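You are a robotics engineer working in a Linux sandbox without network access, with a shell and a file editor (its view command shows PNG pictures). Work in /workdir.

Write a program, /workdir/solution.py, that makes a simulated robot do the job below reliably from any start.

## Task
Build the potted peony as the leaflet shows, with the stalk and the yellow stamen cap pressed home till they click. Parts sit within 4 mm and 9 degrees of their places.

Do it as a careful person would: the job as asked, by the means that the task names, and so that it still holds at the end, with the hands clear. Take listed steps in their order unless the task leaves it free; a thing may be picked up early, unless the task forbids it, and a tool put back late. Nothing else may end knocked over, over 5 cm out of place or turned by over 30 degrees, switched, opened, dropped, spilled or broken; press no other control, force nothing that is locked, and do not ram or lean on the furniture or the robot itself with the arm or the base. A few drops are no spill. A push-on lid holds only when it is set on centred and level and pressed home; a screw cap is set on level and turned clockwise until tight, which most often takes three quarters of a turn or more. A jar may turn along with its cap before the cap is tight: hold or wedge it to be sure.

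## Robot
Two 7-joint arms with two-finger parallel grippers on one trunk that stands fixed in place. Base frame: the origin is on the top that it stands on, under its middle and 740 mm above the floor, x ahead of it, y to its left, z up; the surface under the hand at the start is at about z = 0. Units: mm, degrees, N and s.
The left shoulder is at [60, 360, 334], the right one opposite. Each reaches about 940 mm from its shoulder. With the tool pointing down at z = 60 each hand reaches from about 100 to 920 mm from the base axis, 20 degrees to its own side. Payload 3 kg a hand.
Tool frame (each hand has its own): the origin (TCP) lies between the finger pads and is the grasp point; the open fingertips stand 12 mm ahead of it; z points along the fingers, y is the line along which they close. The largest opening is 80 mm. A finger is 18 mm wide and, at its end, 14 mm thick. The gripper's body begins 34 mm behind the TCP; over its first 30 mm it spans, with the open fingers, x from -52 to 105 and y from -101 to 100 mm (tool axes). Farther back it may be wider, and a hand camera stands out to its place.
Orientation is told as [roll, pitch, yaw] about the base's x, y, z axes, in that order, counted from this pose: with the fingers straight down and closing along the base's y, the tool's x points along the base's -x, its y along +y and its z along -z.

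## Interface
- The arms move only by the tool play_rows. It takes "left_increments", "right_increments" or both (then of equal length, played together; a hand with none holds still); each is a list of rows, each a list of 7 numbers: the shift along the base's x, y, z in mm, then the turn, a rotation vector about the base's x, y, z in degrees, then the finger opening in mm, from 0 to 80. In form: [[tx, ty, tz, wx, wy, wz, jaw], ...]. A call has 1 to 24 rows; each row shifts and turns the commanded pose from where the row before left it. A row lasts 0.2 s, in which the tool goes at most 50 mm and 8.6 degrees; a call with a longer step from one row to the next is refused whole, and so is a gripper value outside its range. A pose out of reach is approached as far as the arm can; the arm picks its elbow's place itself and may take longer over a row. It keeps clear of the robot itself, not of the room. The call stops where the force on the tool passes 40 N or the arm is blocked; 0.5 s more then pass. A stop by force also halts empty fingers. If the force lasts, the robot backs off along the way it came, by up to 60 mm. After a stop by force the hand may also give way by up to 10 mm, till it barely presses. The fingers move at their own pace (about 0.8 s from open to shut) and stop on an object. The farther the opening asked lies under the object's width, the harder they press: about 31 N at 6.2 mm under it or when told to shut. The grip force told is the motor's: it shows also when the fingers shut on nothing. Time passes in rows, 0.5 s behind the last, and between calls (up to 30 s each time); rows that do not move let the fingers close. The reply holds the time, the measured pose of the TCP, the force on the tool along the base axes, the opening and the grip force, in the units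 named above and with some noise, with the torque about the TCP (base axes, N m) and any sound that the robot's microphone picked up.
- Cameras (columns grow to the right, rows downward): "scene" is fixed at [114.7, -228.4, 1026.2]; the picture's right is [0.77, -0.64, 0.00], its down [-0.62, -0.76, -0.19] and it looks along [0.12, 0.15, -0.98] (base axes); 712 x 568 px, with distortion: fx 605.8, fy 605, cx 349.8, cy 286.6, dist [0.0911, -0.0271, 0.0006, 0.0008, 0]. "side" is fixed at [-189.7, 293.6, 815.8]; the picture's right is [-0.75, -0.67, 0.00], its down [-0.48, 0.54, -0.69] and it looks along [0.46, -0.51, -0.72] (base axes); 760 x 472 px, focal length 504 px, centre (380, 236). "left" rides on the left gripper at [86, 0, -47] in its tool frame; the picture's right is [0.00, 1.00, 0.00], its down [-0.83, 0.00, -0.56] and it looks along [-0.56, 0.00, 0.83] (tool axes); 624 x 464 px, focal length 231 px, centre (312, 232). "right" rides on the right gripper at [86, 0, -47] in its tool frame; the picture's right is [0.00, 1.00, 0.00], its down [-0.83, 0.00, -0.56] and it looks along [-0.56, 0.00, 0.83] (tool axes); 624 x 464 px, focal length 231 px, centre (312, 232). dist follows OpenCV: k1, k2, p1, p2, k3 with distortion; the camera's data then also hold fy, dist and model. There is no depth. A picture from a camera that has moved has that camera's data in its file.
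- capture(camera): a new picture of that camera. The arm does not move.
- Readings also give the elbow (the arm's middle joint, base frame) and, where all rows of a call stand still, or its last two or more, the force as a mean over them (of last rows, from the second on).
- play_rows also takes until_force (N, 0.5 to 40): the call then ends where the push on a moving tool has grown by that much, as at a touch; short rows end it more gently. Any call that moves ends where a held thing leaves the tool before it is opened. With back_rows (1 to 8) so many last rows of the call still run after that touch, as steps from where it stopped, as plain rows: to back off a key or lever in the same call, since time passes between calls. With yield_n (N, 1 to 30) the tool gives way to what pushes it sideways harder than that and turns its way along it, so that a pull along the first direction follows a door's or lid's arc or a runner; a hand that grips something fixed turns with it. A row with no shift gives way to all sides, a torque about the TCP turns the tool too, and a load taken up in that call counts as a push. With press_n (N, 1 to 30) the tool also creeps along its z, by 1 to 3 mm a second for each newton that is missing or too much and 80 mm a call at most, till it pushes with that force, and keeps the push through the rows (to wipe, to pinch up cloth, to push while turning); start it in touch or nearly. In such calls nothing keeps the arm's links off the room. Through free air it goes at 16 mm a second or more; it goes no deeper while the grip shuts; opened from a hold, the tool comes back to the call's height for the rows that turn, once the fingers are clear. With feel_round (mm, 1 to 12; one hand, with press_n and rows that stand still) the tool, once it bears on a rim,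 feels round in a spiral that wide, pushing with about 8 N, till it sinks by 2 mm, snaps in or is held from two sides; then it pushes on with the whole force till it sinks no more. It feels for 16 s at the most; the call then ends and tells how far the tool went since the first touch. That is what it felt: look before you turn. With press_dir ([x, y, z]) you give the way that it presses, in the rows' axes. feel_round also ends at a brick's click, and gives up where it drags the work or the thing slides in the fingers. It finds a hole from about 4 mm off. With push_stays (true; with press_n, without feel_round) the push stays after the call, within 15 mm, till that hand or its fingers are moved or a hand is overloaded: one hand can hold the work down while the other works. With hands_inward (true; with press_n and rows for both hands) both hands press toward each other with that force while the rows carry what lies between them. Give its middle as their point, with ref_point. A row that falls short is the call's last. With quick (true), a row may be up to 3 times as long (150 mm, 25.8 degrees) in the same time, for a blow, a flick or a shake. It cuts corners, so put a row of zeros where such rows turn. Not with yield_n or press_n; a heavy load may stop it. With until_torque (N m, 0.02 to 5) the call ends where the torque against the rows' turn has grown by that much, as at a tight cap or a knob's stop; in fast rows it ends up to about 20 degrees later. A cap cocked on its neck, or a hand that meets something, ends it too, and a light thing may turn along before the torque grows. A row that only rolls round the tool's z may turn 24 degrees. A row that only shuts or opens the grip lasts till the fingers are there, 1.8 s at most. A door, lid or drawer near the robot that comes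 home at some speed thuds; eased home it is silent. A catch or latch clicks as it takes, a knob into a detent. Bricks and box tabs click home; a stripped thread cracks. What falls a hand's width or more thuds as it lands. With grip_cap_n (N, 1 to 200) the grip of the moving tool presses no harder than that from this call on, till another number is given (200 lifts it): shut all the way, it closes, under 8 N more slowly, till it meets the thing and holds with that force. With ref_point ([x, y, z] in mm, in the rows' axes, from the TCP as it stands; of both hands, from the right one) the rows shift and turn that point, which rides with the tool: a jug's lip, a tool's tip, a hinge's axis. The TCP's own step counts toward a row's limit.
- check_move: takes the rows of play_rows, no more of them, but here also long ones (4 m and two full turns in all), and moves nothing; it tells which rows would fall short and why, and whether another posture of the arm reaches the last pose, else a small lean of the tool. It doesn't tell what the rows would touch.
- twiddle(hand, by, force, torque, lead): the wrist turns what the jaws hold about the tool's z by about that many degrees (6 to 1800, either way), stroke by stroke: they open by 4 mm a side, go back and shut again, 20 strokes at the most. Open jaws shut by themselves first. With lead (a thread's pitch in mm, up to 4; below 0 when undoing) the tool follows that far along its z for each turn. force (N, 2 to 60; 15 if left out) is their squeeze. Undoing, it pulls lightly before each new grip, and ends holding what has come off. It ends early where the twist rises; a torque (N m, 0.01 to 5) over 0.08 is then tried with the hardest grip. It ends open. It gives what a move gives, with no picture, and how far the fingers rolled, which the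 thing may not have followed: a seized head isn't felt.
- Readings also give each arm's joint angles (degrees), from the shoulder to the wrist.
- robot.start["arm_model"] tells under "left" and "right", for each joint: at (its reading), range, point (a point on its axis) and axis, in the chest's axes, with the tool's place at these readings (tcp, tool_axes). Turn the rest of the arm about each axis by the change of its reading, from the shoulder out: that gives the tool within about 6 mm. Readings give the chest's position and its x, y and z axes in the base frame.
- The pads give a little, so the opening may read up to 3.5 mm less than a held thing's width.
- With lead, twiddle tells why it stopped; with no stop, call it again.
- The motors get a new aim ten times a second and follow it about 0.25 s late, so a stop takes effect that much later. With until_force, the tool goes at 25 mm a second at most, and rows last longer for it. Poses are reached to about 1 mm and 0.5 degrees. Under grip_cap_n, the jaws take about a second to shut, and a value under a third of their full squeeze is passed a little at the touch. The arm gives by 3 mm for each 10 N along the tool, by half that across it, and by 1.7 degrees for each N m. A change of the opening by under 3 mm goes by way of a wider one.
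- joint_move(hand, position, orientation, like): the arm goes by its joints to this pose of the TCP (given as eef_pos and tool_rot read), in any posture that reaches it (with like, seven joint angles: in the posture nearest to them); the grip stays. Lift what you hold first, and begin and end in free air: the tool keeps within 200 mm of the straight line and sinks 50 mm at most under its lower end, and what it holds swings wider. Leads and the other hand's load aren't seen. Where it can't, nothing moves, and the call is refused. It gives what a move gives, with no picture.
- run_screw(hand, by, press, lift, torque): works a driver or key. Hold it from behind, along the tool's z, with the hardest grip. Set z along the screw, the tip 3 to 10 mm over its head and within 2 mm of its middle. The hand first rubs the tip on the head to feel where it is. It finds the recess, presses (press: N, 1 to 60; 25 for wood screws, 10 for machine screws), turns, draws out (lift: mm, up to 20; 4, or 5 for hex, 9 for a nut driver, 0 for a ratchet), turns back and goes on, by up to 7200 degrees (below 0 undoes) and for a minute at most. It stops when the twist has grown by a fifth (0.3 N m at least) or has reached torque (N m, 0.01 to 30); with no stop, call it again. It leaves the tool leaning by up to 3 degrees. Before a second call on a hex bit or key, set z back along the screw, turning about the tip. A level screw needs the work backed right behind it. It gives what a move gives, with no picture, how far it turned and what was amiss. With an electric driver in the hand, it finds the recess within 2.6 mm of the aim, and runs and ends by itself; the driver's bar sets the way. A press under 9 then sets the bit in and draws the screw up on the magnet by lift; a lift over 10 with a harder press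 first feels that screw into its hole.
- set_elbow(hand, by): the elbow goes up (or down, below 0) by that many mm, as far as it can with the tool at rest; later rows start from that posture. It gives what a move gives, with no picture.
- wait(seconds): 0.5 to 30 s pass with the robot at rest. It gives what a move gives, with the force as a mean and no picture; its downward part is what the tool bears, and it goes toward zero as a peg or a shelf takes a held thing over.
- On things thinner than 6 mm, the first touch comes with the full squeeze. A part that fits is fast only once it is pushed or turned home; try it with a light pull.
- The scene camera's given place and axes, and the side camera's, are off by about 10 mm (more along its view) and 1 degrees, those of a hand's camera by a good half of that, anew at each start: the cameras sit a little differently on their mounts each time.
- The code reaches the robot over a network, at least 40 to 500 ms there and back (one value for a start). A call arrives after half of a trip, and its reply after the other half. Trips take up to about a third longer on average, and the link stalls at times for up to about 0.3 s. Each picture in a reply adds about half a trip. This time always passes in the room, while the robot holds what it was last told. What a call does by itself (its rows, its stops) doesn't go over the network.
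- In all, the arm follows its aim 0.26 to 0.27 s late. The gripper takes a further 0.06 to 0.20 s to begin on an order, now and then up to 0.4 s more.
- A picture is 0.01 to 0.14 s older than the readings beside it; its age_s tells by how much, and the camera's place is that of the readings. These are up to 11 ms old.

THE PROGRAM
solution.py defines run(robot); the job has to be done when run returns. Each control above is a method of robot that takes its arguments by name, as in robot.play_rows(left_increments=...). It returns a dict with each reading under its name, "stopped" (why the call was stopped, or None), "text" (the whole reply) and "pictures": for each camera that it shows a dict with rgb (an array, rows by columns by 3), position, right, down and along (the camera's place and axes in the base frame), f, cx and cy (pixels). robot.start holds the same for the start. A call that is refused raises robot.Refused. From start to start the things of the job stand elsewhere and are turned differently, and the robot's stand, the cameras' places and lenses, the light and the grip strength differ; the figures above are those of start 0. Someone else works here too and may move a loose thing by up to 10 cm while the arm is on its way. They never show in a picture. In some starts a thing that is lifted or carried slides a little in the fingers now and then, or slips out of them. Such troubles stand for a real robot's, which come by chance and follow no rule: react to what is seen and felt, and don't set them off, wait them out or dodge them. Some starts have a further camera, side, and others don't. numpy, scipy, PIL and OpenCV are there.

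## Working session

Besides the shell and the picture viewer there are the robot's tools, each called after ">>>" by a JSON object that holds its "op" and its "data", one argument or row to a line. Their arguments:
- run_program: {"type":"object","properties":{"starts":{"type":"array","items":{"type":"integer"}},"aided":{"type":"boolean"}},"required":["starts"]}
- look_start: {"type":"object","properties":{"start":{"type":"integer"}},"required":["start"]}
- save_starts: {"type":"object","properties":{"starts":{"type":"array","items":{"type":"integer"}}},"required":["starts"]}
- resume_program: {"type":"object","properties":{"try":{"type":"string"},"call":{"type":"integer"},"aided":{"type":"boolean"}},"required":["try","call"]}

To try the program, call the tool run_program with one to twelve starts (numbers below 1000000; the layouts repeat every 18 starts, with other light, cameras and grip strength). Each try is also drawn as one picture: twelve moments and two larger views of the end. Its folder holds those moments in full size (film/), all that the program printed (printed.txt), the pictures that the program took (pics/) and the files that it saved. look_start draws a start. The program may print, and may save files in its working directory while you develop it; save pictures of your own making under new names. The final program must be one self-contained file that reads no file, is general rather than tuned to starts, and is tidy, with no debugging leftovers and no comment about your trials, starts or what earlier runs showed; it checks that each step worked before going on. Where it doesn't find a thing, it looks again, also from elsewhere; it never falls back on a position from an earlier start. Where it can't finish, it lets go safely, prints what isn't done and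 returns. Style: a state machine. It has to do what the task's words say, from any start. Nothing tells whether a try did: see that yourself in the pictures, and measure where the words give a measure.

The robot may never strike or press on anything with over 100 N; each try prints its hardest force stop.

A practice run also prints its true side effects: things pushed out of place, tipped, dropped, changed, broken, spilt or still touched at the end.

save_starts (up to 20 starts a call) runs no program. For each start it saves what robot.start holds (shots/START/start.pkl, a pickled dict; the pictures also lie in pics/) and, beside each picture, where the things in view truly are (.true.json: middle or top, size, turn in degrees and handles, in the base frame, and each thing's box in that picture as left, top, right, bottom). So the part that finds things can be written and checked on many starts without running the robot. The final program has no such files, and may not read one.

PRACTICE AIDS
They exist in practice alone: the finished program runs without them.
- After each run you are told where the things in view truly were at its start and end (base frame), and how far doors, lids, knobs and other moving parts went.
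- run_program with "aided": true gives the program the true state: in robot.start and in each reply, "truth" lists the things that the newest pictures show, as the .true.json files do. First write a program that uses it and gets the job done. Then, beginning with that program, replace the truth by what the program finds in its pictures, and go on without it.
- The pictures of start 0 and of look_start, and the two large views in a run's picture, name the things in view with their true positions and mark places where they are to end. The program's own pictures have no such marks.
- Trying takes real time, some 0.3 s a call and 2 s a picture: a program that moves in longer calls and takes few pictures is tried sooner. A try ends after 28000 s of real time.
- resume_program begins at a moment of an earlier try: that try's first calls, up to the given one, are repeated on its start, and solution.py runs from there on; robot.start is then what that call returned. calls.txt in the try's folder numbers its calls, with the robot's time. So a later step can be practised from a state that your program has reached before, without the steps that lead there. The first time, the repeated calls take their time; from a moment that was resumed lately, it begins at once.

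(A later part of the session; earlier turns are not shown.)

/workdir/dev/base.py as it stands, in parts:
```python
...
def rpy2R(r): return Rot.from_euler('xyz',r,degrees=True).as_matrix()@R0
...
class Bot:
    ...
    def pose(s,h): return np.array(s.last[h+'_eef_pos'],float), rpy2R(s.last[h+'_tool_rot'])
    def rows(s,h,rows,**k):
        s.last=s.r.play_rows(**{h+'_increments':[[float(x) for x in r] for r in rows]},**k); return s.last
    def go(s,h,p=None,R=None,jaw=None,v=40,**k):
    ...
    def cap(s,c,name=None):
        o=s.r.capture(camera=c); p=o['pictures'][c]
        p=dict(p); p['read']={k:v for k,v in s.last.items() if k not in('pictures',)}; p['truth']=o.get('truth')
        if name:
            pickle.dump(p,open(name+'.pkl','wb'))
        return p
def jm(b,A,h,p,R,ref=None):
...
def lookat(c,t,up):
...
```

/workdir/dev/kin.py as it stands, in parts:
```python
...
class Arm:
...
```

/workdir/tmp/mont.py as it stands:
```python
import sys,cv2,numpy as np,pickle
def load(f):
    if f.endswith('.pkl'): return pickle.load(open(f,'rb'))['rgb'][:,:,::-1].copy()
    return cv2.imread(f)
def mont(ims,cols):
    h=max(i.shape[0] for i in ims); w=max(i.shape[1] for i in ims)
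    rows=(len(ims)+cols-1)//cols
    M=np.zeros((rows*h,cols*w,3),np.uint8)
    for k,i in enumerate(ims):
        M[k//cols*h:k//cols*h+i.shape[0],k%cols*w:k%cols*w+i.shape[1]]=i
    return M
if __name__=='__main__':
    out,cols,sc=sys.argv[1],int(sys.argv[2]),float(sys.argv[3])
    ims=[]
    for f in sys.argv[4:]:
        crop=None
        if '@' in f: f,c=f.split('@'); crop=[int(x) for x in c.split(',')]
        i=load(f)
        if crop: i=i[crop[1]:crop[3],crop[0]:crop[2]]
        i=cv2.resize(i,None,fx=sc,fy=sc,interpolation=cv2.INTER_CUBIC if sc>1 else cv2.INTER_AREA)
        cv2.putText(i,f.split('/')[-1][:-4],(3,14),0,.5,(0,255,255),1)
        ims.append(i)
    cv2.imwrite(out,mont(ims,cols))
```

>>> {"op": "run_program", "data": {
  "starts": [17],
  "aided": true
}}

```text
start 17: the program ran to its end; ended at 38 s after 33 calls; force stops 0; side effects: none; picture: runs/004_start17/film.png
truly, at the start (base frame, mm): weighted pot middle [345.0, 0.0, 41.0], turned -90.0 degrees; large leaf spray middle [431.0, 180.0, 18.0], turned -90.0 degrees; stem sleeve middle [261.0, 289.0, 13.0], turned 170.0 degrees; small leaf spray middle [462.0, 43.0, 18.0], turned -19.0 degrees; stem sleeve middle [386.0, -241.0, 21.0], turned 6.0 degrees; calyx middle [248.0, 78.0, 15.0], turned -113.0 degrees; large petal ring middle [435.0, -140.0, 24.0], turned -90.0 degrees; medium petal ring middle [298.0, -185.0, 24.0], turned -170.0 degrees; small petal ring middle [155.0, 8.0, 14.0], turned -29.0 degrees; flower stalk middle [482.0, -251.0, 113.0], turned -90.0 degrees; stamen cap middle [440.0, -233.0, 18.0], turned -87.0 degrees; leaflet middle [625.0, 0.0, 133.0], turned -90.0 degrees; teal t-shirt middle [493.0, -472.0, 26.0]; shirt basket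 middle [495.0, -480.0, 30.0], turned -90.0 degrees; folded teal t-shirt middle [450.0, 415.0, 31.0], turned -89.0 degrees; peony board middle [365.0, 0.0, 18.0], turned -90.0 degrees
truly, at the end (base frame, mm): weighted pot middle [345.0, 0.0, 41.0], turned -90.0 degrees; large leaf spray middle [431.0, 180.0, 18.0], turned -90.0 degrees; stem sleeve middle [261.0, 289.0, 13.0], turned 170.0 degrees; small leaf spray middle [462.0, 43.0, 18.0], turned -19.0 degrees; stem sleeve middle [386.0, -241.0, 21.0], turned 6.0 degrees; calyx middle [248.0, 78.0, 15.0], turned -113.0 degrees; large petal ring middle [435.0, -140.0, 24.0], turned -90.0 degrees; medium petal ring middle [298.0, -185.0, 24.0], turned -170.0 degrees; small petal ring middle [155.0, 8.0, 14.0], turned -29.0 degrees; flower stalk middle [482.0, -251.0, 113.0], turned -90.0 degrees; stamen cap middle [440.0, -233.0, 18.0], turned -87.0 degrees; folded teal t-shirt middle [450.0, 415.0, 31.0], turned -89.0 degrees; folded teal t-shirt middle [460.0, 419.0, 10.0], turned -91.0 degrees
, 19.9]
left_elbow: [110.7, 340.9, 656.7]
right_eef_pos: [380.0, -150.1, 330.0]
right_tool_rot: [-0.1, -0.1, 0.0]
right_force: [0.2, -0.6, 0.1]
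right_ft_torque: [-0.01, 0.03, 0.01]
right_opening: 80.0
right_finger_force: 0.1
right_joint angles: [27.7, -29.3, 5.3, 148.0, 2.8, 61.1, 31.0]
right_elbow: [-15.1, -391.9, 652.1]
chest position: [0.1, -0.1, 334.0]
chest axes: [[1.0, 0.0, 0.0], [0.0, 1.0, 0.0], [0.0, 0.0, 1.0]]
jm left [ 15.  -5.   5. 119.   0.  66.  20.] -> [ 26. -34.   5. 147.  67.  54. -95.] err [ 0.4  0.  -0.3  0.1  0.  -0.3  0.2] [ 0.  -0.3 -0.5] 3.5 None
jm right [ 28. -29.   5. 148.   3.  61.  31.] -> [ 28. -29.   5. 148.   3.  61. -14.] err [ 0.4  0.1 -0.4 -0.  -0.1  0.1 -0.2] [ 0.2  0.  -0.1] 1.9 None
jm right [ 28. -29.   4. 148.   3.  61. -14.] -> [ 28. -29.   5. 148.   3.  61. -59.] err [ 0.3  0.2 -0.3 -0.1 -0.1  0.1  0. ] [ 0.1  0.1 -0.2] 1.9 None
jm right [ 28. -29.   5. 148.   3.  61. -59.] -> [  28.  -29.    5.  148.    3.   61. -104.] err [ 0.8  0.1 -0.7 -0.  -0.4  0.   0.4] [ 0.   0.2 -0.3] 1.9 None
jm right [  29.  -29.    4.  148.    2.   61. -104.] -> [ 28. -29.   5. 148.   3.  61. -59.] err [-0.7 -0.   0.7 -0.   0.4  0.  -0.2] [-0.1  0.1 -0.2] 1.9 None
jm left [ 27. -34.   5. 147.  67.  53. -95.] -> [  41.  -21.    3.  144.   79.   39. -104.] err [-0.7  0.   0.7  0.   0.1  0.3  0.1] [ 0.   0.1 -0.3] 1.2 None
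jm right [ 27. -29.   6. 148.   3.  61. -59.] -> [ 28. -29.   5. 148.   3.  61.  31.] err [-0.7 -0.   0.8  0.2  0.3 -0.2 -0.4] [ 0.1  0.1 -0.4] 3.0 None
jm left [  40.  -21.    4.  144.   79.   39. -104.] -> [  1. -40.   3. 148.   2.  72.   3.] err [ 0.1  0.  -0.  -0.  -0.2 -0.1  0.1] [ 0.3  0.5 -0.2] 3.3 None
jm right [ 27. -29.   6. 148.   3.  61.  31.] -> [ 25. -11.  -1. 143.  13.  79.  18.] err [ 1.5 -0.  -1.5  0.1 -0.1 -0.2  0.3] [-0.4  0.3 -0.3] 1.3 None
jm right [ 26. -11.  -2. 143.  13.  79.  18.] -> [ 28.  11.  -3. 147.  18.  55.  11.] err [-1.7 -0.1  1.6 -0.  -0.6  0.   0.4] [ 0.1 -0.3  0.4] 1.5 None
jm right [ 27.  11.  -1. 147.  17.  55.  11.] -> [ 25. -11.  -1. 143.  13.  79.  18.] err [ 0.3 -0.1 -0.4  0.1 -0.   0.   0. ] [-0.6 -0.1  0.2] 1.5 None
jm right [ 25. -11.  -1. 143.  13.  80.  18.] -> [ -8. -52.  28. 143.  -3.  90.  99.] err [ 0.3  0.  -0.2  0.1 -0.  -0.1  0.3] [-0.2 -0.2  0.1] 2.6 None
jm right [ -8. -52.  27. 143.  -3.  90.  99.] -> [  20.  -41.    6.  138.   32.  103. -125.] err [ 0.   0.2  0.1 -0.1 -0.2  0.   0. ] [ 0.2  0.2 -0.5] 6.1 None
no ik right [ 171.24429061 -126.72077505  202.46377309]
```

```bash
cd /workdir; R=$(ls -d runs/* | tail -1); python3 tmp/mont.py tmp/a.png 3 1 $R/g_*.pkl $R/f_*.pkl $R/{wall,pole,pole2,top1,mtop}.pkl
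```

```text
(no output)
```

View /workdir/tmp/a.png

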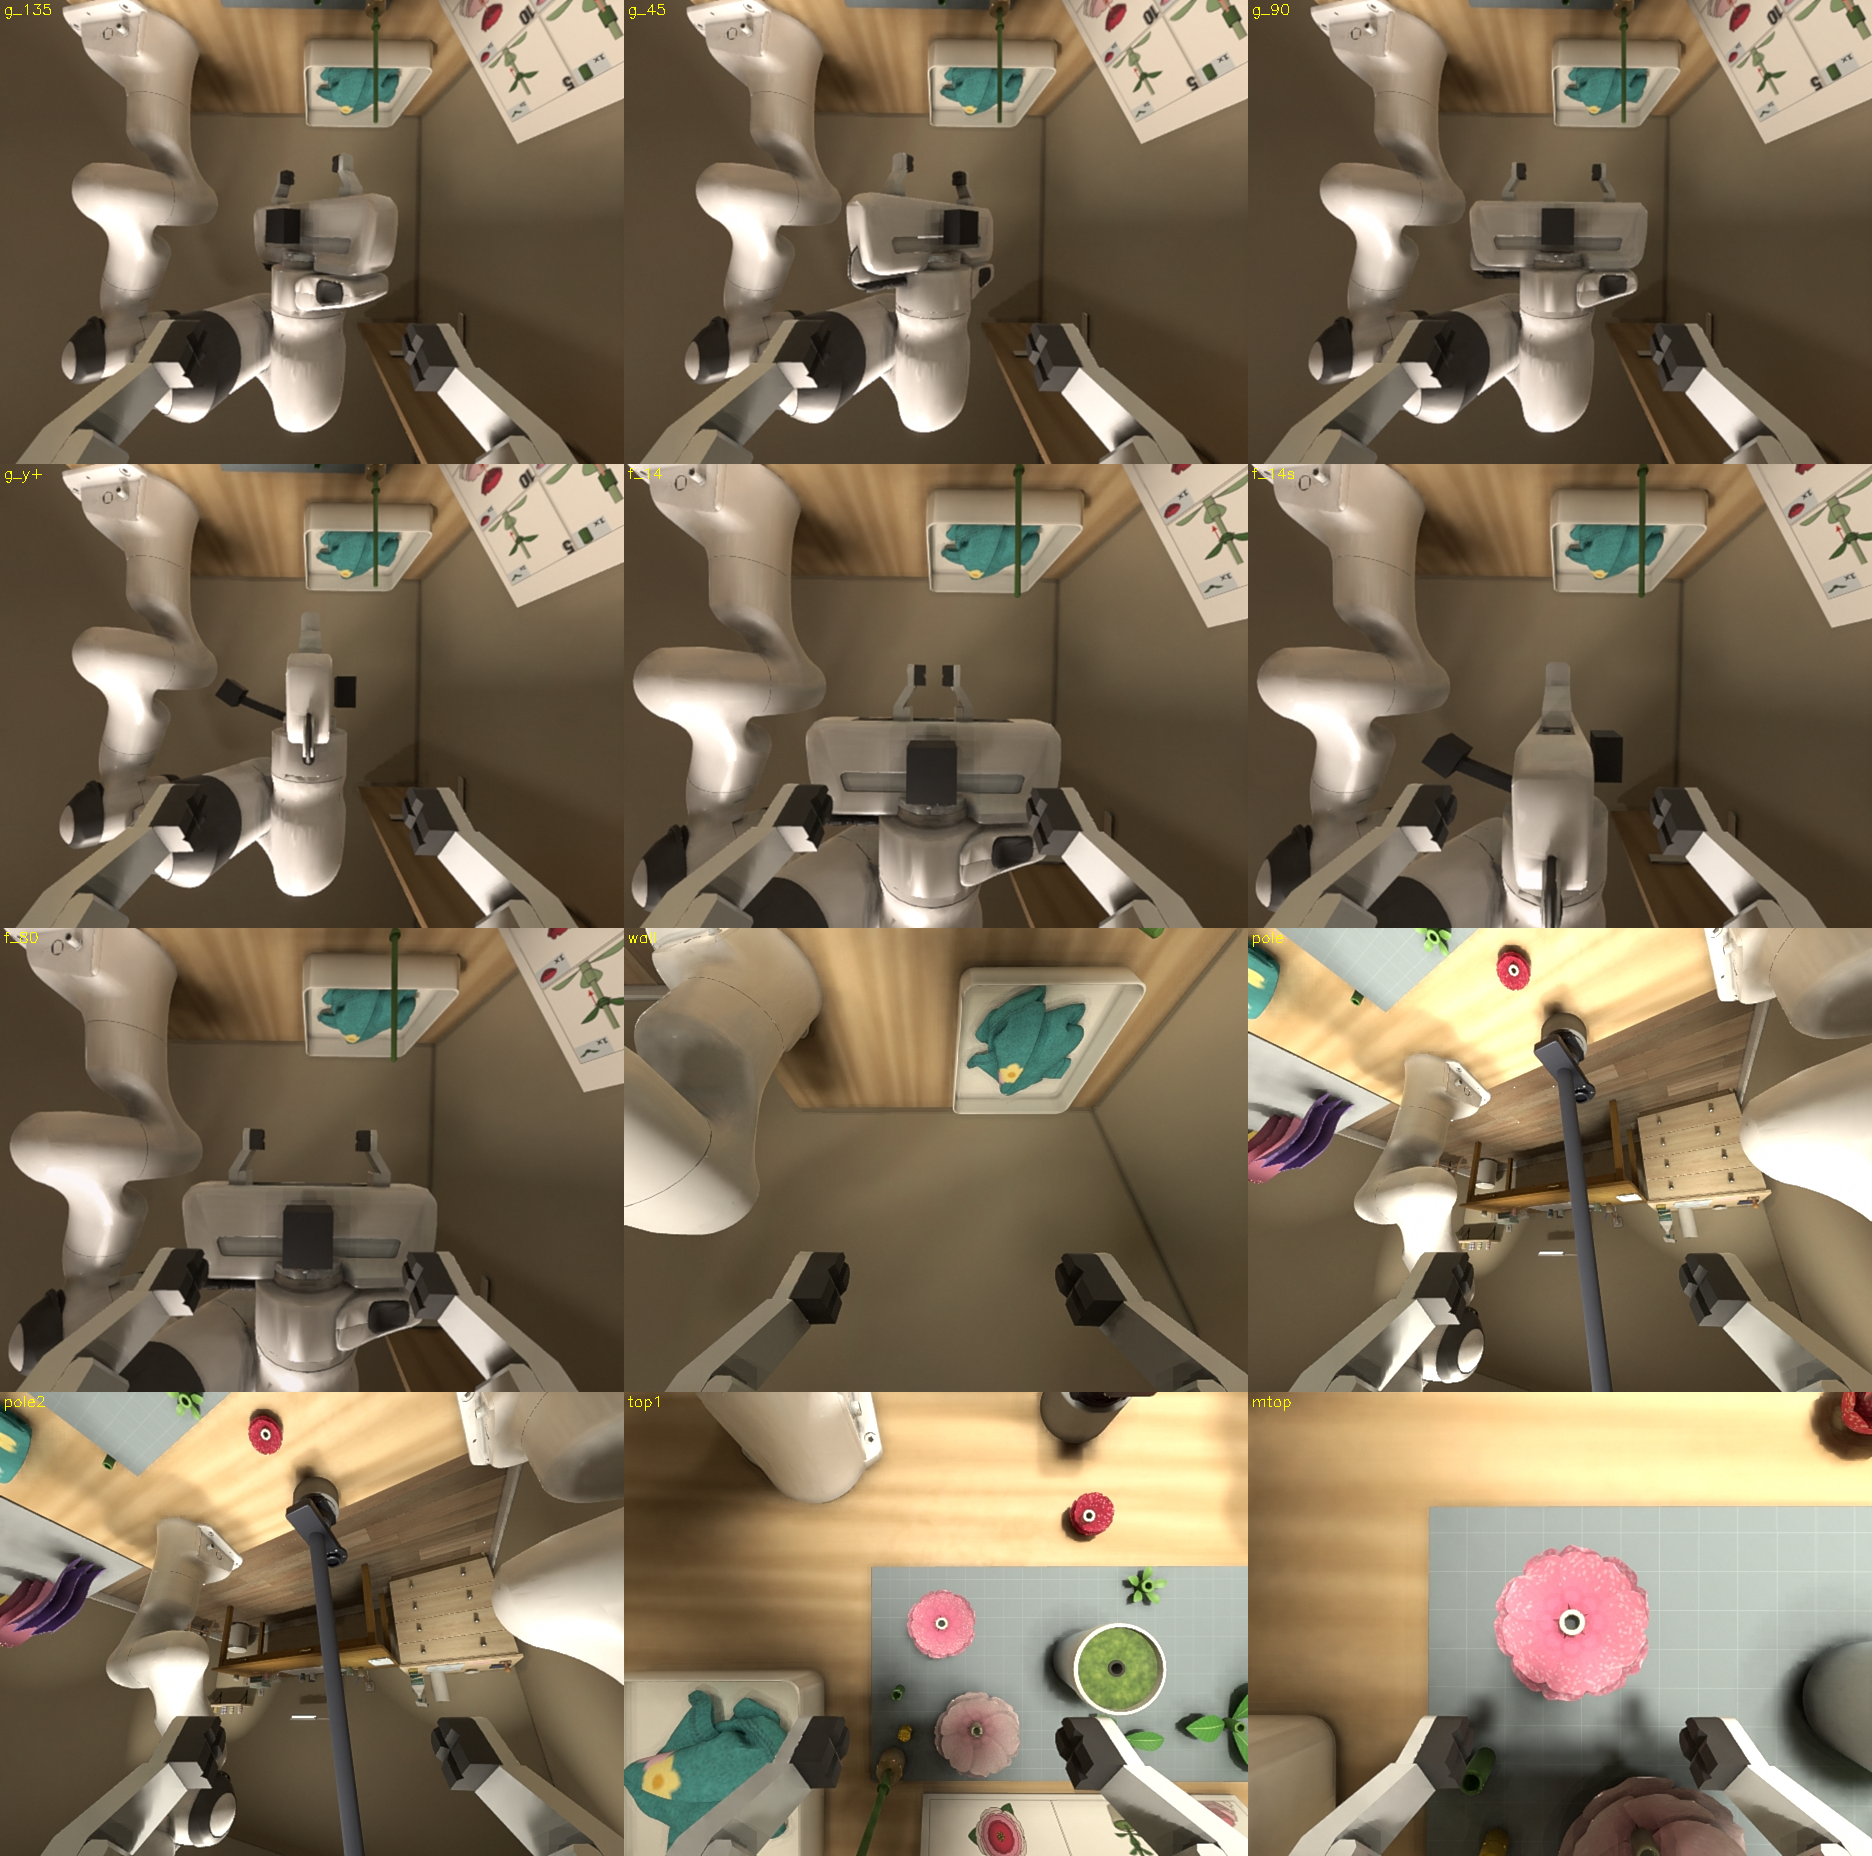

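```bash
cd /workdir; head -c 2500 runs/004*/printed.txt
```

```text
{'stopped': None, 'text': "right hand would fall short: row 4, 5 (row 4: the arm would meet the robot's body; short by 97.0 mm and 0.0 degrees; another posture of the arm reaches the last pose)", 'right hand would fall short': "row 4, 5 (row 4: the arm would meet the robot's body; short by 97.0 mm and 0.0 degrees; another posture of the arm reaches the last pose)", 'truth': [{'name': 'weighted pot', 'centre': [345.0, 0.0, 41.0], 'size': [96.0, 91.0, 66.0], 'yaw': -90.0, 'tilt': 0, 'foot_top_z': [8.0, 74.0]}, {'name': 'large leaf spray', 'centre': [431.0, 180.0, 18.0], 'size': [110.0, 125.0, 20.0], 'yaw': -90.0, 'tilt': 0, 'foot_top_z': [8.0, 28.0]}, {'name': 'stem sleeve', 'centre': [261.0, 289.0, 13.0], 'size': [14.0, 14.0, 25.0], 'yaw': 170.0, 'tilt': 0, 'foot_top_z': [0.0, 25.0]}, {'name': 'small leaf spray', 'centre': [462.0, 43.0, 18.0], 'size': [80.0, 90.0, 19.0], 'yaw': -19.0, 'tilt': 0, 'foot_top_z': [8.0, 27.0]}, {'name': 'stem sleeve', 'centre': [386.0, -241.0, 21.0], 'size': [14.0, 14.0, 25.0], 'yaw': 6.0, 'tilt': 0, 'foot_top_z': [8.0, 33.0]}, {'name': 'calyx', 'centre': [248.0, 78.0, 15.0], 'size': [49.0, 50.0, 14.0], 'yaw': -113.0, 'tilt': 0, 'foot_top_z': [8.0, 22.0]}, {'name': 'large petal ring', 'centre': [435.0, -140.0, 24.0], 'size': [104.0, 106.0, 32.0], 'yaw': -90.0, 'tilt': 0, 'foot_top_z': [8.0, 41.0]}, {'name': 'medium petal ring', 'centre': [298.0, -185.0, 24.0], 'size': [82.0, 84.0, 33.0], 'yaw': -170.0, 'tilt': 0, 'foot_top_z': [8.0, 41.0]}, {'name': 'small petal ring', 'centre': [155.0, 8.0, 14.0], 'size': [54.0, 56.0, 27.0], 'yaw': -29.0, 'tilt': 0, 'foot_top_z': [0.0, 27.0]}, {'name': 'flower stalk', 'centre': [482.0, -251.0, 113.0], 'size': [14.0, 14.0, 210.0], 'yaw': -90.0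, 'tilt': 1, 'foot_top_z': [8.0, 218.0]}, {'name': 'stamen cap', 'centre': [440.0, -233.0, 18.0], 'size': [16.0, 16.0, 20.0], 'yaw': -87.0, 'tilt': 0, 'foot_top_z': [8.0, 28.0]}, {'name': 'leaflet', 'centre': [625.0, 0.0, 133.0], 'size': [420.0, 193.0, 265.0], 'yaw': -90.0, 'tilt': 0, 'foot_top_z': [0.0, 265.0]}, {'name': 'teal t-shirt', 'centre': [493.0, -472.0, 26.0], 'corners': [[413.0, -413.0, 14.0], [486.0, -587.0, 24.0], [598.0, -543.0, 19.0], [575.0, -395.0, 6.0]], 'top_z': 74.0}, {'name': 'shirt basket', 'centre': [495.0, -480.0, 30.0], 'size': [270.0, 270.0, 60.0], 'yaw': -90.0, 'tilt': 0, 'foot_top_z': [0.0, 60.0]}, {'name': 'folded teal t-shirt', 'centre': [450.0, 415.0, 31.0], 'size': [189.0, 229.0, 21.0], 'yaw': -89.0, 'tilt': 0, 'foot_top_z': 
```

```bash
cd /workdir; R=runs/004_start17; python3 tmp/mont.py tmp/a.png 3 4 $R/f_80.pkl@210,180,370,300 $R/f_14.pkl@230,180,390,300 $R/f_14s.pkl@160,180,320,300 $R/mtop.pkl@100,290,260,410 $R/pole.pkl@380,290,540,410 $R/f_80.pkl@380,290,540,410; grep -v truth $R/printed.txt | head -5; python3 tmp/mont.py tmp/b.png 2 1.3 $R/sc1.pkl $R/si1.pkl
```

```text
left hand would fall short: row 1 (row 1: the arm would meet the robot's body; short by 16.0 mm and 0.0 degrees; no clear posture reaches the last pose from here; it does with the tool turned by [-11.0, 11.0, 0.0] degrees about the base axes)
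jm right [  6. -22.   5. 141.   2.  62.  10.] -> [ 28. -29.   5. 148.   3.  61.  31.] err [-0.3 -0.1  0.4  0.1  0.1 -0.1  0. ] [ 0.  -0.1  0. ] 1.5 None
time: 1.5
left_eef_pos: [555.0, 177.6, 371.6]
left_tool_rot: [0.0, 0.0, 0.0]
```

View /workdir/tmp/a.png

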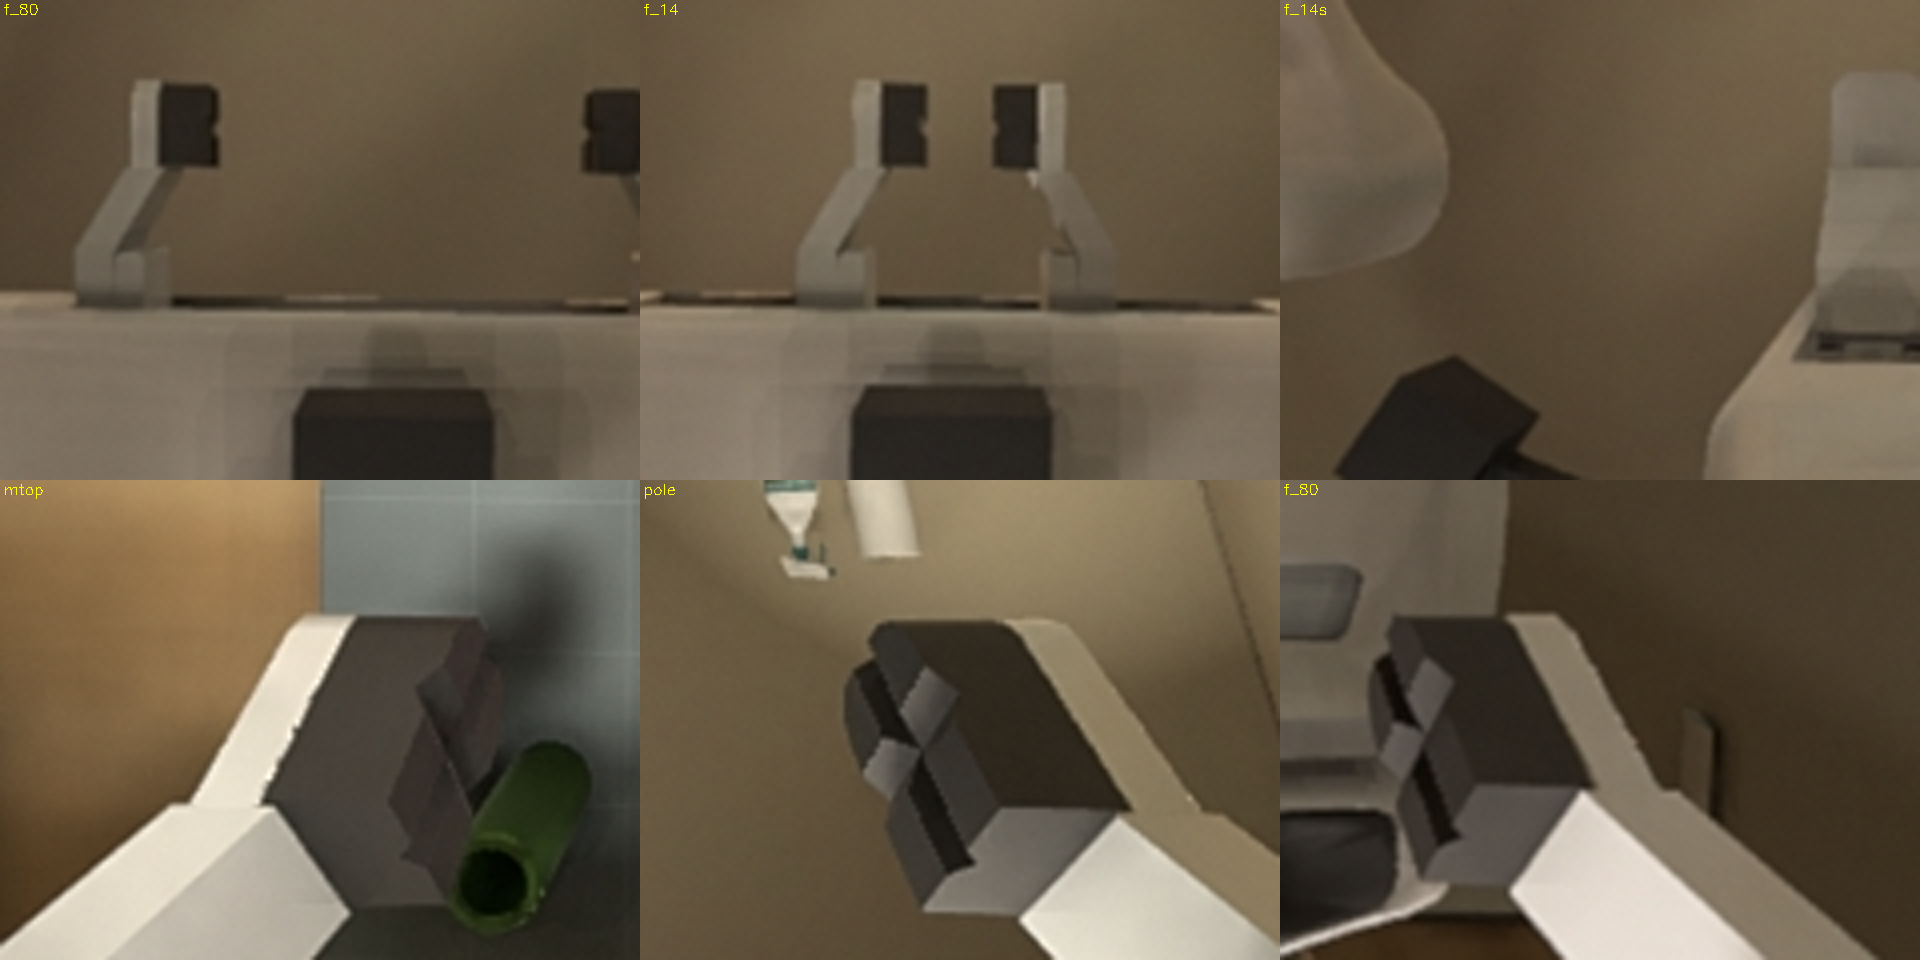

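View /workdir/tmp/b.png

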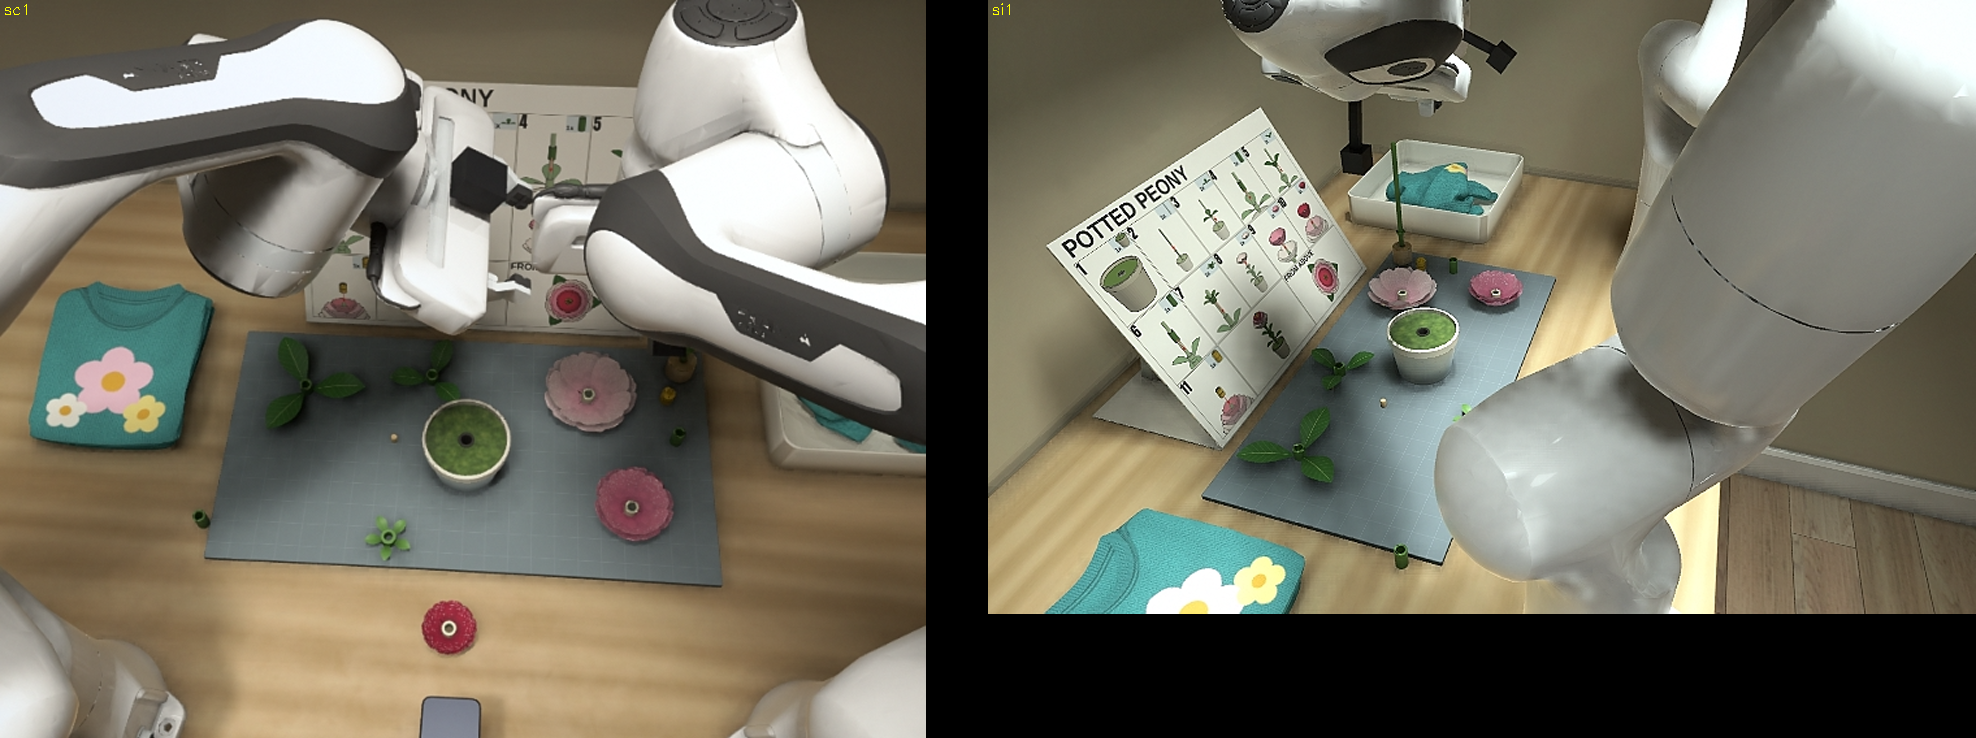

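```bash
cd /workdir; cat > dev/cam.py <<'E'
import numpy as np,pickle,cv2
def L(f): return pickle.load(open(f,'rb'))
def ray(p,uv):
    uv=np.array(uv,float).reshape(-1,2)
    if 'dist' in p:
        K=np.array([[p['f'],0,p['cx']],[0,p['fy'],p['cy']],[0,0,1]])
        n=cv2.undistortPoints(uv[:,None],K,np.array(p['dist']))[:,0]
    else: n=(uv-[p['cx'],p['cy']])/p['f']
    return n[:,:1]*p['right']+n[:,1:]*p['down']+p['along']
def onz(p,uv,z):
    d=ray(p,uv); return p['position']+d*((z-p['position'][2])/d[:,2:])
def onax(p,uv,k,z):
    d=ray(p,uv); return p['position']+d*((z-p['position'][k])/d[:,k:k+1])
def tri(obs):
    A=np.zeros((3,3)); b=np.zeros(3)
    for p,uv in obs:
        d=ray(p,uv)[0]; d/=np.linalg.norm(d); M=np.eye(3)-np.outer(d,d); A+=M; b+=M@p['position']
    return np.linalg.solve(A,b)
def proj(p,X):
    X=np.array(X,float).reshape(-1,3)-p['position']
    c=np.stack([X@p['right'],X@p['down'],X@p['along']],1)
    if 'dist' in p:
        K=np.array([[p['f'],0,p['cx']],[0,p['fy'],p['cy']],[0,0,1]])
        return cv2.projectPoints(c,np.zeros(3),np.zeros(3),K,np.array(p['dist']))[0][:,0]
    return c[:,:2]/c[:,2:]*p['f']+[p['cx'],p['cy']]
E
python3 - <<'E'
import sys; sys.path.insert(0,'dev')
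from cam import *
np.set_printoptions(precision=1,suppress=True)
R='runs/004_start17/'
w=L(R+'wall.pkl'); print('wall',onz(w,[[200,181],[465,180],[520,80]],0))
g=L(R+'g_90.pkl'); print('corner',onz(g,[[420,116],[460,60]],0))
print('shelf',onax(g,[[361,321],[430,463],[400,355],[462,315]],0,740), onax(g,[[361,321]],1,-650))
p=L(R+'pole.pkl'); print(onax(p,[[318,140],[335,290],[352,460],[287,120],[305,108],[320,85]],0,0))
s=L(R+'si1.pkl'); print(onz(s,np.array([[232,447],[105,418],[378,272]])/1.3,0), onz(s,np.array([[58,245],[272,108]])/1.3,265))
E
python3 tmp/mont.py tmp/a.png 2 2 runs/004_start17/pole.pkl@180,40,460,300 runs/004_start17/g_90.pkl@330,204,624,464  runs/003_start0/mring_a.pkl@0,0,300,464 runs/003_start0/cap_c.pkl@0,200,300,464
```

```text
wall [[  21.9 -655.4    0. ]
 [ 751.3 -656.2    0. ]
 [ 707.1 -401.4    0. ]]
corner [[ 752.1 -663.4    0. ]
 [ 723.2 -405.1    0. ]]
shelf [[  740.  -1538.2  1042.5]
 [  740.   -568.5  1098.7]
 [  740.   -805.8   898.1]
 [  740.   -421.7   597.8]] [[ 547.6 -650.   700.3]]
[[  0.  -15.   98.3]
 [  0.  -40.5 402.1]
 [  0.  -54.1 599.4]
 [  0.   67.1  -0.4]
 [ -0.   17.4 -10.6]
 [  0.  -22.2 -59.9]]
[[ 543.7  210.8    0. ]
 [ 729.5  217.1    0. ]
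 [ 539.2 -202.     0. ]] [[ 689.8  212.4  265. ]
 [ 689.4 -206.7  265. ]]
```

View /workdir/tmp/a.png

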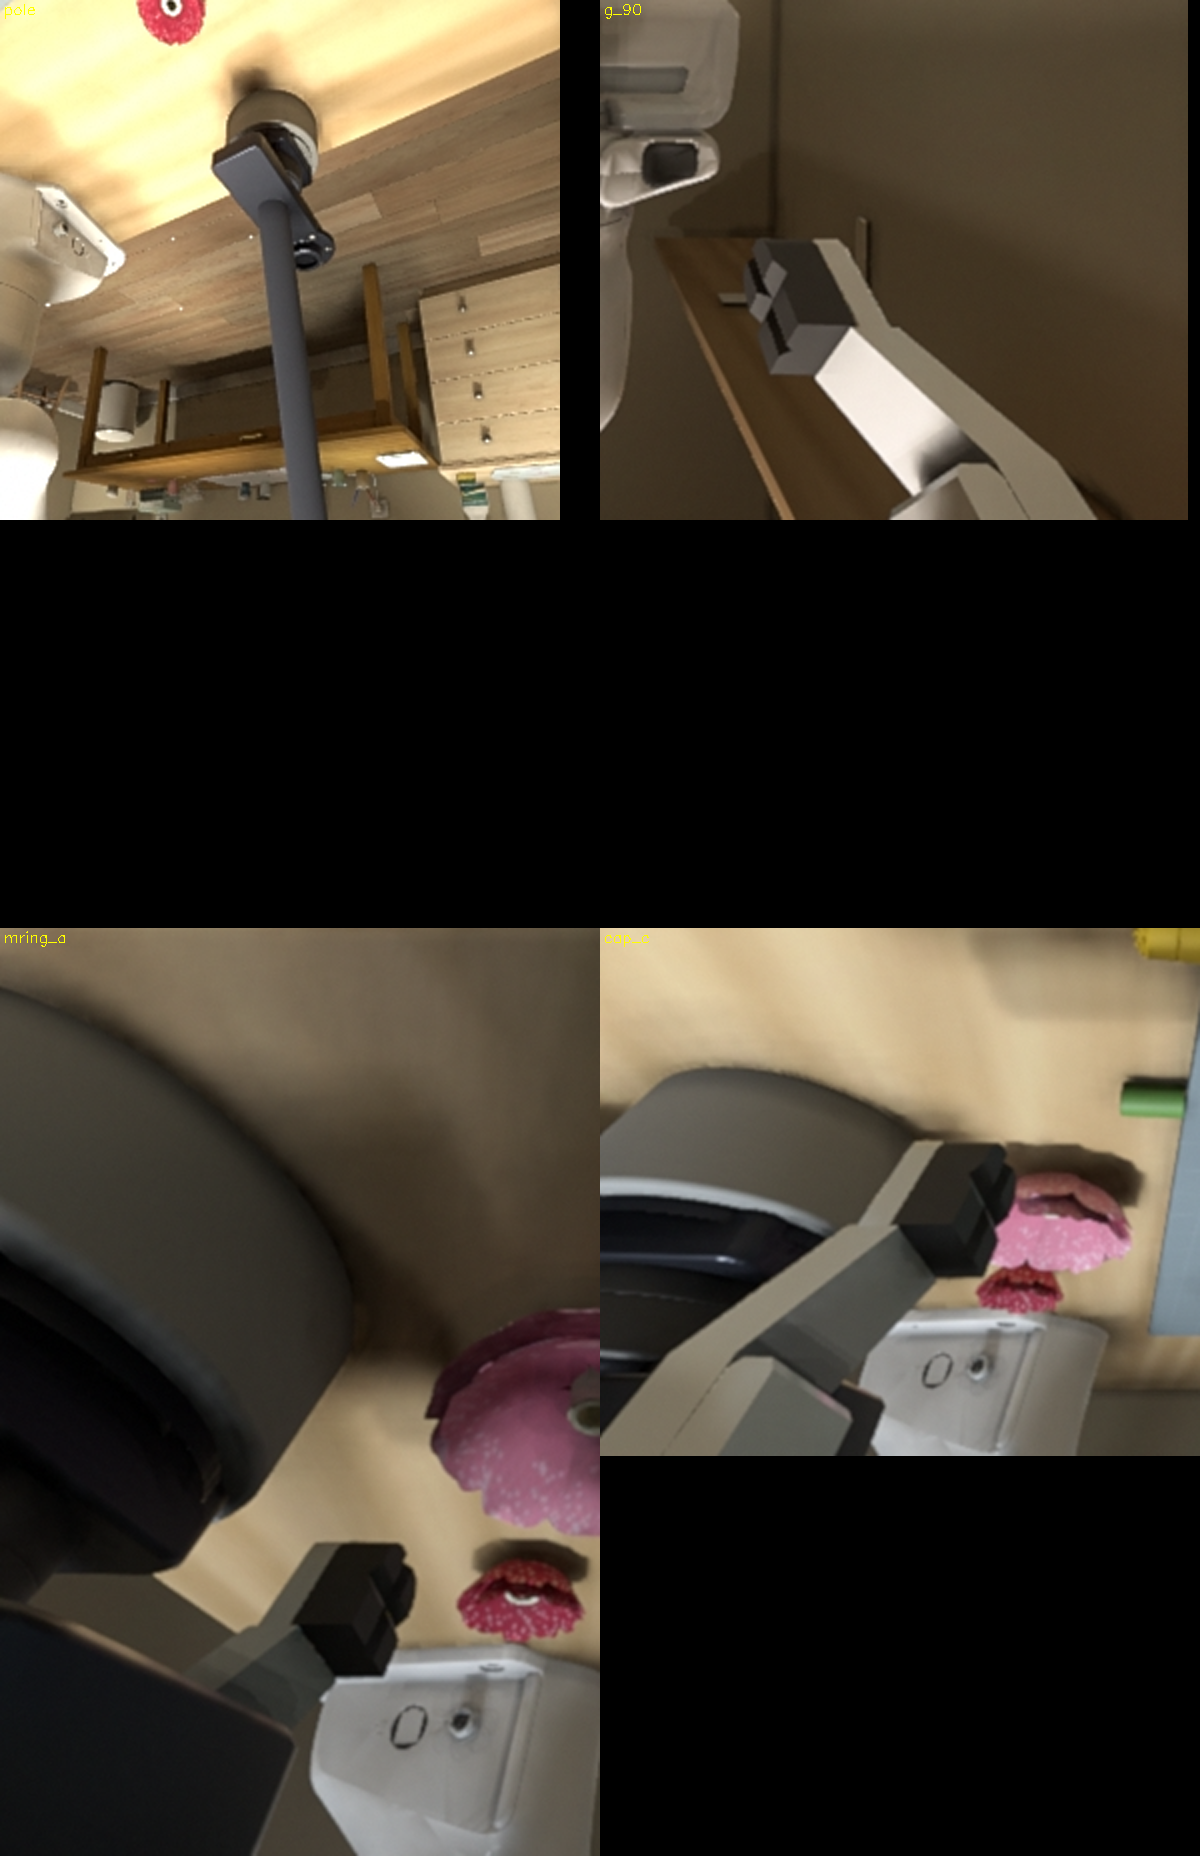

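```bash
cd /workdir; cat >> dev/base.py <<'E'
def tr(b,name,cam='scene',k=0,nm=None):
    p=b.cap(cam,nm)
    t=[t for t in p['truth'] if t['name']==name]
    print('truth',name,[(x['centre'],x['yaw'],x['tilt']) for x in t])
    return np.array(t[k]['centre']) if t else None
def show(b,h,tag=''):
    o=b.last
    extra={k:v for k,v in o.items() if not(k.startswith('left') or k.startswith('right') or k.startswith('chest') or k in('text','truth','pictures','time'))and v is not None}
    print(tag,o['time'],o[h+'_eef_pos'],o[h+'_tool_rot'],'F',o[h+'_force'],'T',o[h+'_ft_torque'],'open',o[h+'_opening'],o[h+'_finger_force'],extra)
def grip(b,h,w,**k):
    b.jaw[h]=w; b.rows(h,[[0]*6+[w]],**k); show(b,h,'grip')
E
cat > dev/x4.py <<'E'
def run(robot):
    b=Bot(robot); A={h:Arm(h,robot.start) for h in('left','right')}
    h='right'
    jm(b,A,'left',*lookat([345,230,190],[345,0,170],[0,0,1]))
    jm(b,A,h,[484,-252,300],rpy2R([0,0,0]))
    b.go(h,[484,-252,205],jaw=40); b.cap(h,'s0')
    grip(b,h,0); b.cap(h,'s1')
    b.go(h,[484,-252,320],v=20); show(b,h,'lifted')
    b.go(h,[345,0,300]);
    c=tr(b,'flower stalk','left',nm='s2l'); b.cap(h,'s2')
    p=b.pose(h)[0]; foot=p+2.1*(c-p); print('foot',foot)
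    tgt=p+[345-foot[0],0-foot[1],0]
    b.go(h,[tgt[0],tgt[1],275]); b.cap(h,'s3'); b.cap('left','s3l')
    for i in range(30):
        b.rows(h,[[0,0,-1,0,0,0,0]]*2); show(b,h,'down')
        if b.last[h+'_force'][2]>30 or b.last['stopped']: break
    print(b.last['text'])
    tr(b,'flower stalk','left',nm='s4l')
    b.rows(h,[[0,0,3,0,0,0,0]]*2); show(b,h,'up')
    grip(b,h,40); b.go(h,[345,0,330])
    tr(b,'flower stalk','left',nm='s5l'); tr(b,'weighted pot','right',nm='s5')
E
cat dev/base.py dev/kin.py dev/x4.py > solution.py
```

```text
(no output)
```

>>> {"op": "run_program", "data": {
  "starts": [17],
  "aided": true
}}

```text
start 17: the program ran to its end; ended at 46 s after 49 calls; force stops 0; side effects: none; picture: runs/005_start17/film.png
truly, at the start (base frame, mm): weighted pot middle [345.0, 0.0, 41.0], turned -90.0 degrees; large leaf spray middle [431.0, 180.0, 18.0], turned -90.0 degrees; stem sleeve middle [261.0, 289.0, 13.0], turned 170.0 degrees; small leaf spray middle [462.0, 43.0, 18.0], turned -19.0 degrees; stem sleeve middle [386.0, -241.0, 21.0], turned 6.0 degrees; calyx middle [248.0, 78.0, 15.0], turned -113.0 degrees; large petal ring middle [435.0, -140.0, 24.0], turned -90.0 degrees; medium petal ring middle [298.0, -185.0, 24.0], turned -170.0 degrees; small petal ring middle [155.0, 8.0, 14.0], turned -29.0 degrees; flower stalk middle [482.0, -251.0, 113.0], turned -90.0 degrees; stamen cap middle [440.0, -233.0, 18.0], turned -87.0 degrees; leaflet middle [625.0, 0.0, 133.0], turned -90.0 degrees; teal t-shirt middle [493.0, -472.0, 26.0]; shirt basket middle [495.0, -480.0, 30.0], turned -90.0 degrees; folded teal t-shirt middle [450.0, 415.0, 31.0], turned -89.0 degrees; peony board middle [365.0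, 0.0, 18.0], turned -90.0 degrees
truly, at the end (base frame, mm): weighted pot middle [346.0, 0.0, 41.0], turned -90.0 degrees; large leaf spray middle [431.0, 180.0, 18.0], turned -90.0 degrees; stem sleeve middle [261.0, 289.0, 13.0], turned 170.0 degrees; small leaf spray middle [462.0, 43.0, 18.0], turned -19.0 degrees; stem sleeve middle [386.0, -241.0, 21.0], turned 6.0 degrees; calyx middle [248.0, 78.0, 15.0], turned -113.0 degrees; large petal ring middle [435.0, -140.0, 24.0], turned -90.0 degrees; medium petal ring middle [298.0, -185.0, 24.0], turned -170.0 degrees; small petal ring middle [155.0, 8.0, 14.0], turned -29.0 degrees; flower stalk middle [346.0, 0.0, 149.0], turned -90.0 degrees; stamen cap middle [440.0, -233.0, 18.0], turned -87.0 degrees; peony board middle [365.0, 0.0, 18.0], turned -90.0 degrees; leaflet middle [625.0, 0.0, 133.0], turned -90.0 degrees; folded teal t-shirt middle [450.0, 415.0, 31.0], turned -89.0 degrees; folded teal t-shirt middle [460.0, 419.0, 10.0], turned -91.0 degrees
rd': 'snap'}
down 30.0 [351.4, -1.1, 241.2] [0.0, 0.1, 0.0] F [-1.7, -0.3, 5.3] T [0.0, 0.04, -0.03] open 7.4 22.3 {}
down 30.9 [351.7, -1.3, 241.2] [0.1, 0.0, 0.0] F [-2.4, 1.0, 9.4] T [0.01, 0.08, 0.01] open 7.4 21.8 {}
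down 31.9 [352.2, -1.0, 241.1] [0.2, 0.0, 0.0] F [-2.3, -0.6, 14.3] T [0.03, 0.07, 0.01] open 7.4 21.8 {}
down 32.9 [352.0, -0.8, 241.0] [0.2, -0.2, 0.0] F [-1.9, -1.7, 17.7] T [-0.01, 0.06, 0.02] open 7.4 22.3 {}
down 33.9 [352.3, -0.5, 240.0] [0.3, -0.3, 0.0] F [-2.0, -2.5, 20.8] T [0.0, 0.03, -0.01] open 7.5 22.2 {}
down 34.8 [352.5, 0.3, 237.3] [0.2, -0.3, 0.0] F [-2.5, -0.4, 17.8] T [-0.05, 0.0, 0.01] open 7.5 22.0 {}
down 35.8 [352.2, -0.0, 235.5] [0.2, -0.2, 0.0] F [-2.8, -0.9, 19.2] T [-0.01, 0.05, -0.01] open 7.5 21.9 {}
down 36.8 [351.8, -0.2, 233.3] [0.2, -0.2, 0.0] F [-3.5, -0.1, 18.5] T [-0.04, 0.06, 0.01] open 7.6 22.4 {}
down 37.7 [351.8, -0.1, 231.2] [0.2, -0.2, 0.0] F [-3.9, 0.3, 17.7] T [-0.06, 0.03, 0.01] open 7.5 21.8 {}
down 38.7 [352.1, 0.1, 229.9] [0.2, -0.2, 0.0] F [-4.0, 0.7, 19.6] T [0.0, 0.04, 0.0] open 7.5 22.1 {}
down 39.7 [352.9, 0.1, 226.4] [0.2, -0.1, 0.0] F [-2.6, -0.7, 16.9] T [-0.05, 0.04, 0.04] open 7.5 22.3 {}
down 40.6 [352.8, 0.2, 226.3] [0.3, -0.2, 0.0] F [-4.4, 0.7, 18.9] T [-0.04, 0.12, 0.02] open 7.4 22.1 {}
down 41.6 [352.4, -0.1, 223.6] [0.3, -0.1, 0.0] F [-3.1, 0.2, 17.3] T [0.01, 0.04, 0.04] open 7.4 21.9 {}
time: 41.6
left_eef_pos: [345.5, 139.2, 227.3]
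left_tool_rot: [-0.1, -50.9, -89.8]
left_force: [0.4, -0.2, -0.4]
left_ft_torque: [0.0, 0.01, -0.04]
left_opening: 80.1
left_finger_force: 0.0
left_joint angles: [-71.3, 32.6, 75.9, 148.4, -135.4, -28.2, 51.1]
left_elbow: [194.7, 509.9, 589.6]
right_eef_pos: [352.4, -0.1, 223.6]
right_tool_rot: [0.3, -0.1, 0.0]
right_force: [-3.1, 0.2, 17.3]
right_ft_torque: [0.01, 0.04, 0.04]
right_opening: 7.4
right_finger_force: 21.9
right_joint angles: [22.0, -5.9, 29.0, 142.5, 4.4, 42.5, 47.6]
right_elbow: [80.7, -308.7, 654.6]
right joints allow a turn about the tool's z of: [70.0, -260.0]
chest position: [0.0, -0.1, 334.0]
chest axes: [[1.0, 0.0, 0.0002], [0.0, 1.0, 0.0], [-0.0002, 0.0, 1.0]]
truth flower stalk [([347.0, 0.0, 149.0], -90.0, 1)]
up 42.7 [352.2, -1.0, 223.5] [0.3, -0.1, 0.0] F [-2.2, 1.4, 6.8] T [0.1, 0.02, 0.0] open 7.2 21.9 {}
grip 44.3 [352.1, -0.8, 223.4] [0.3, -0.1, 0.0] F [0.4, -0.4, -1.0] T [0.01, -0.01, 0.02] open 40.4 0.0 {}
truth flower stalk [([346.0, 0.0, 149.0], -90.0, 0)]
truth weighted pot [([346.0, 0.0, 41.0], -90.0, 0)]
```

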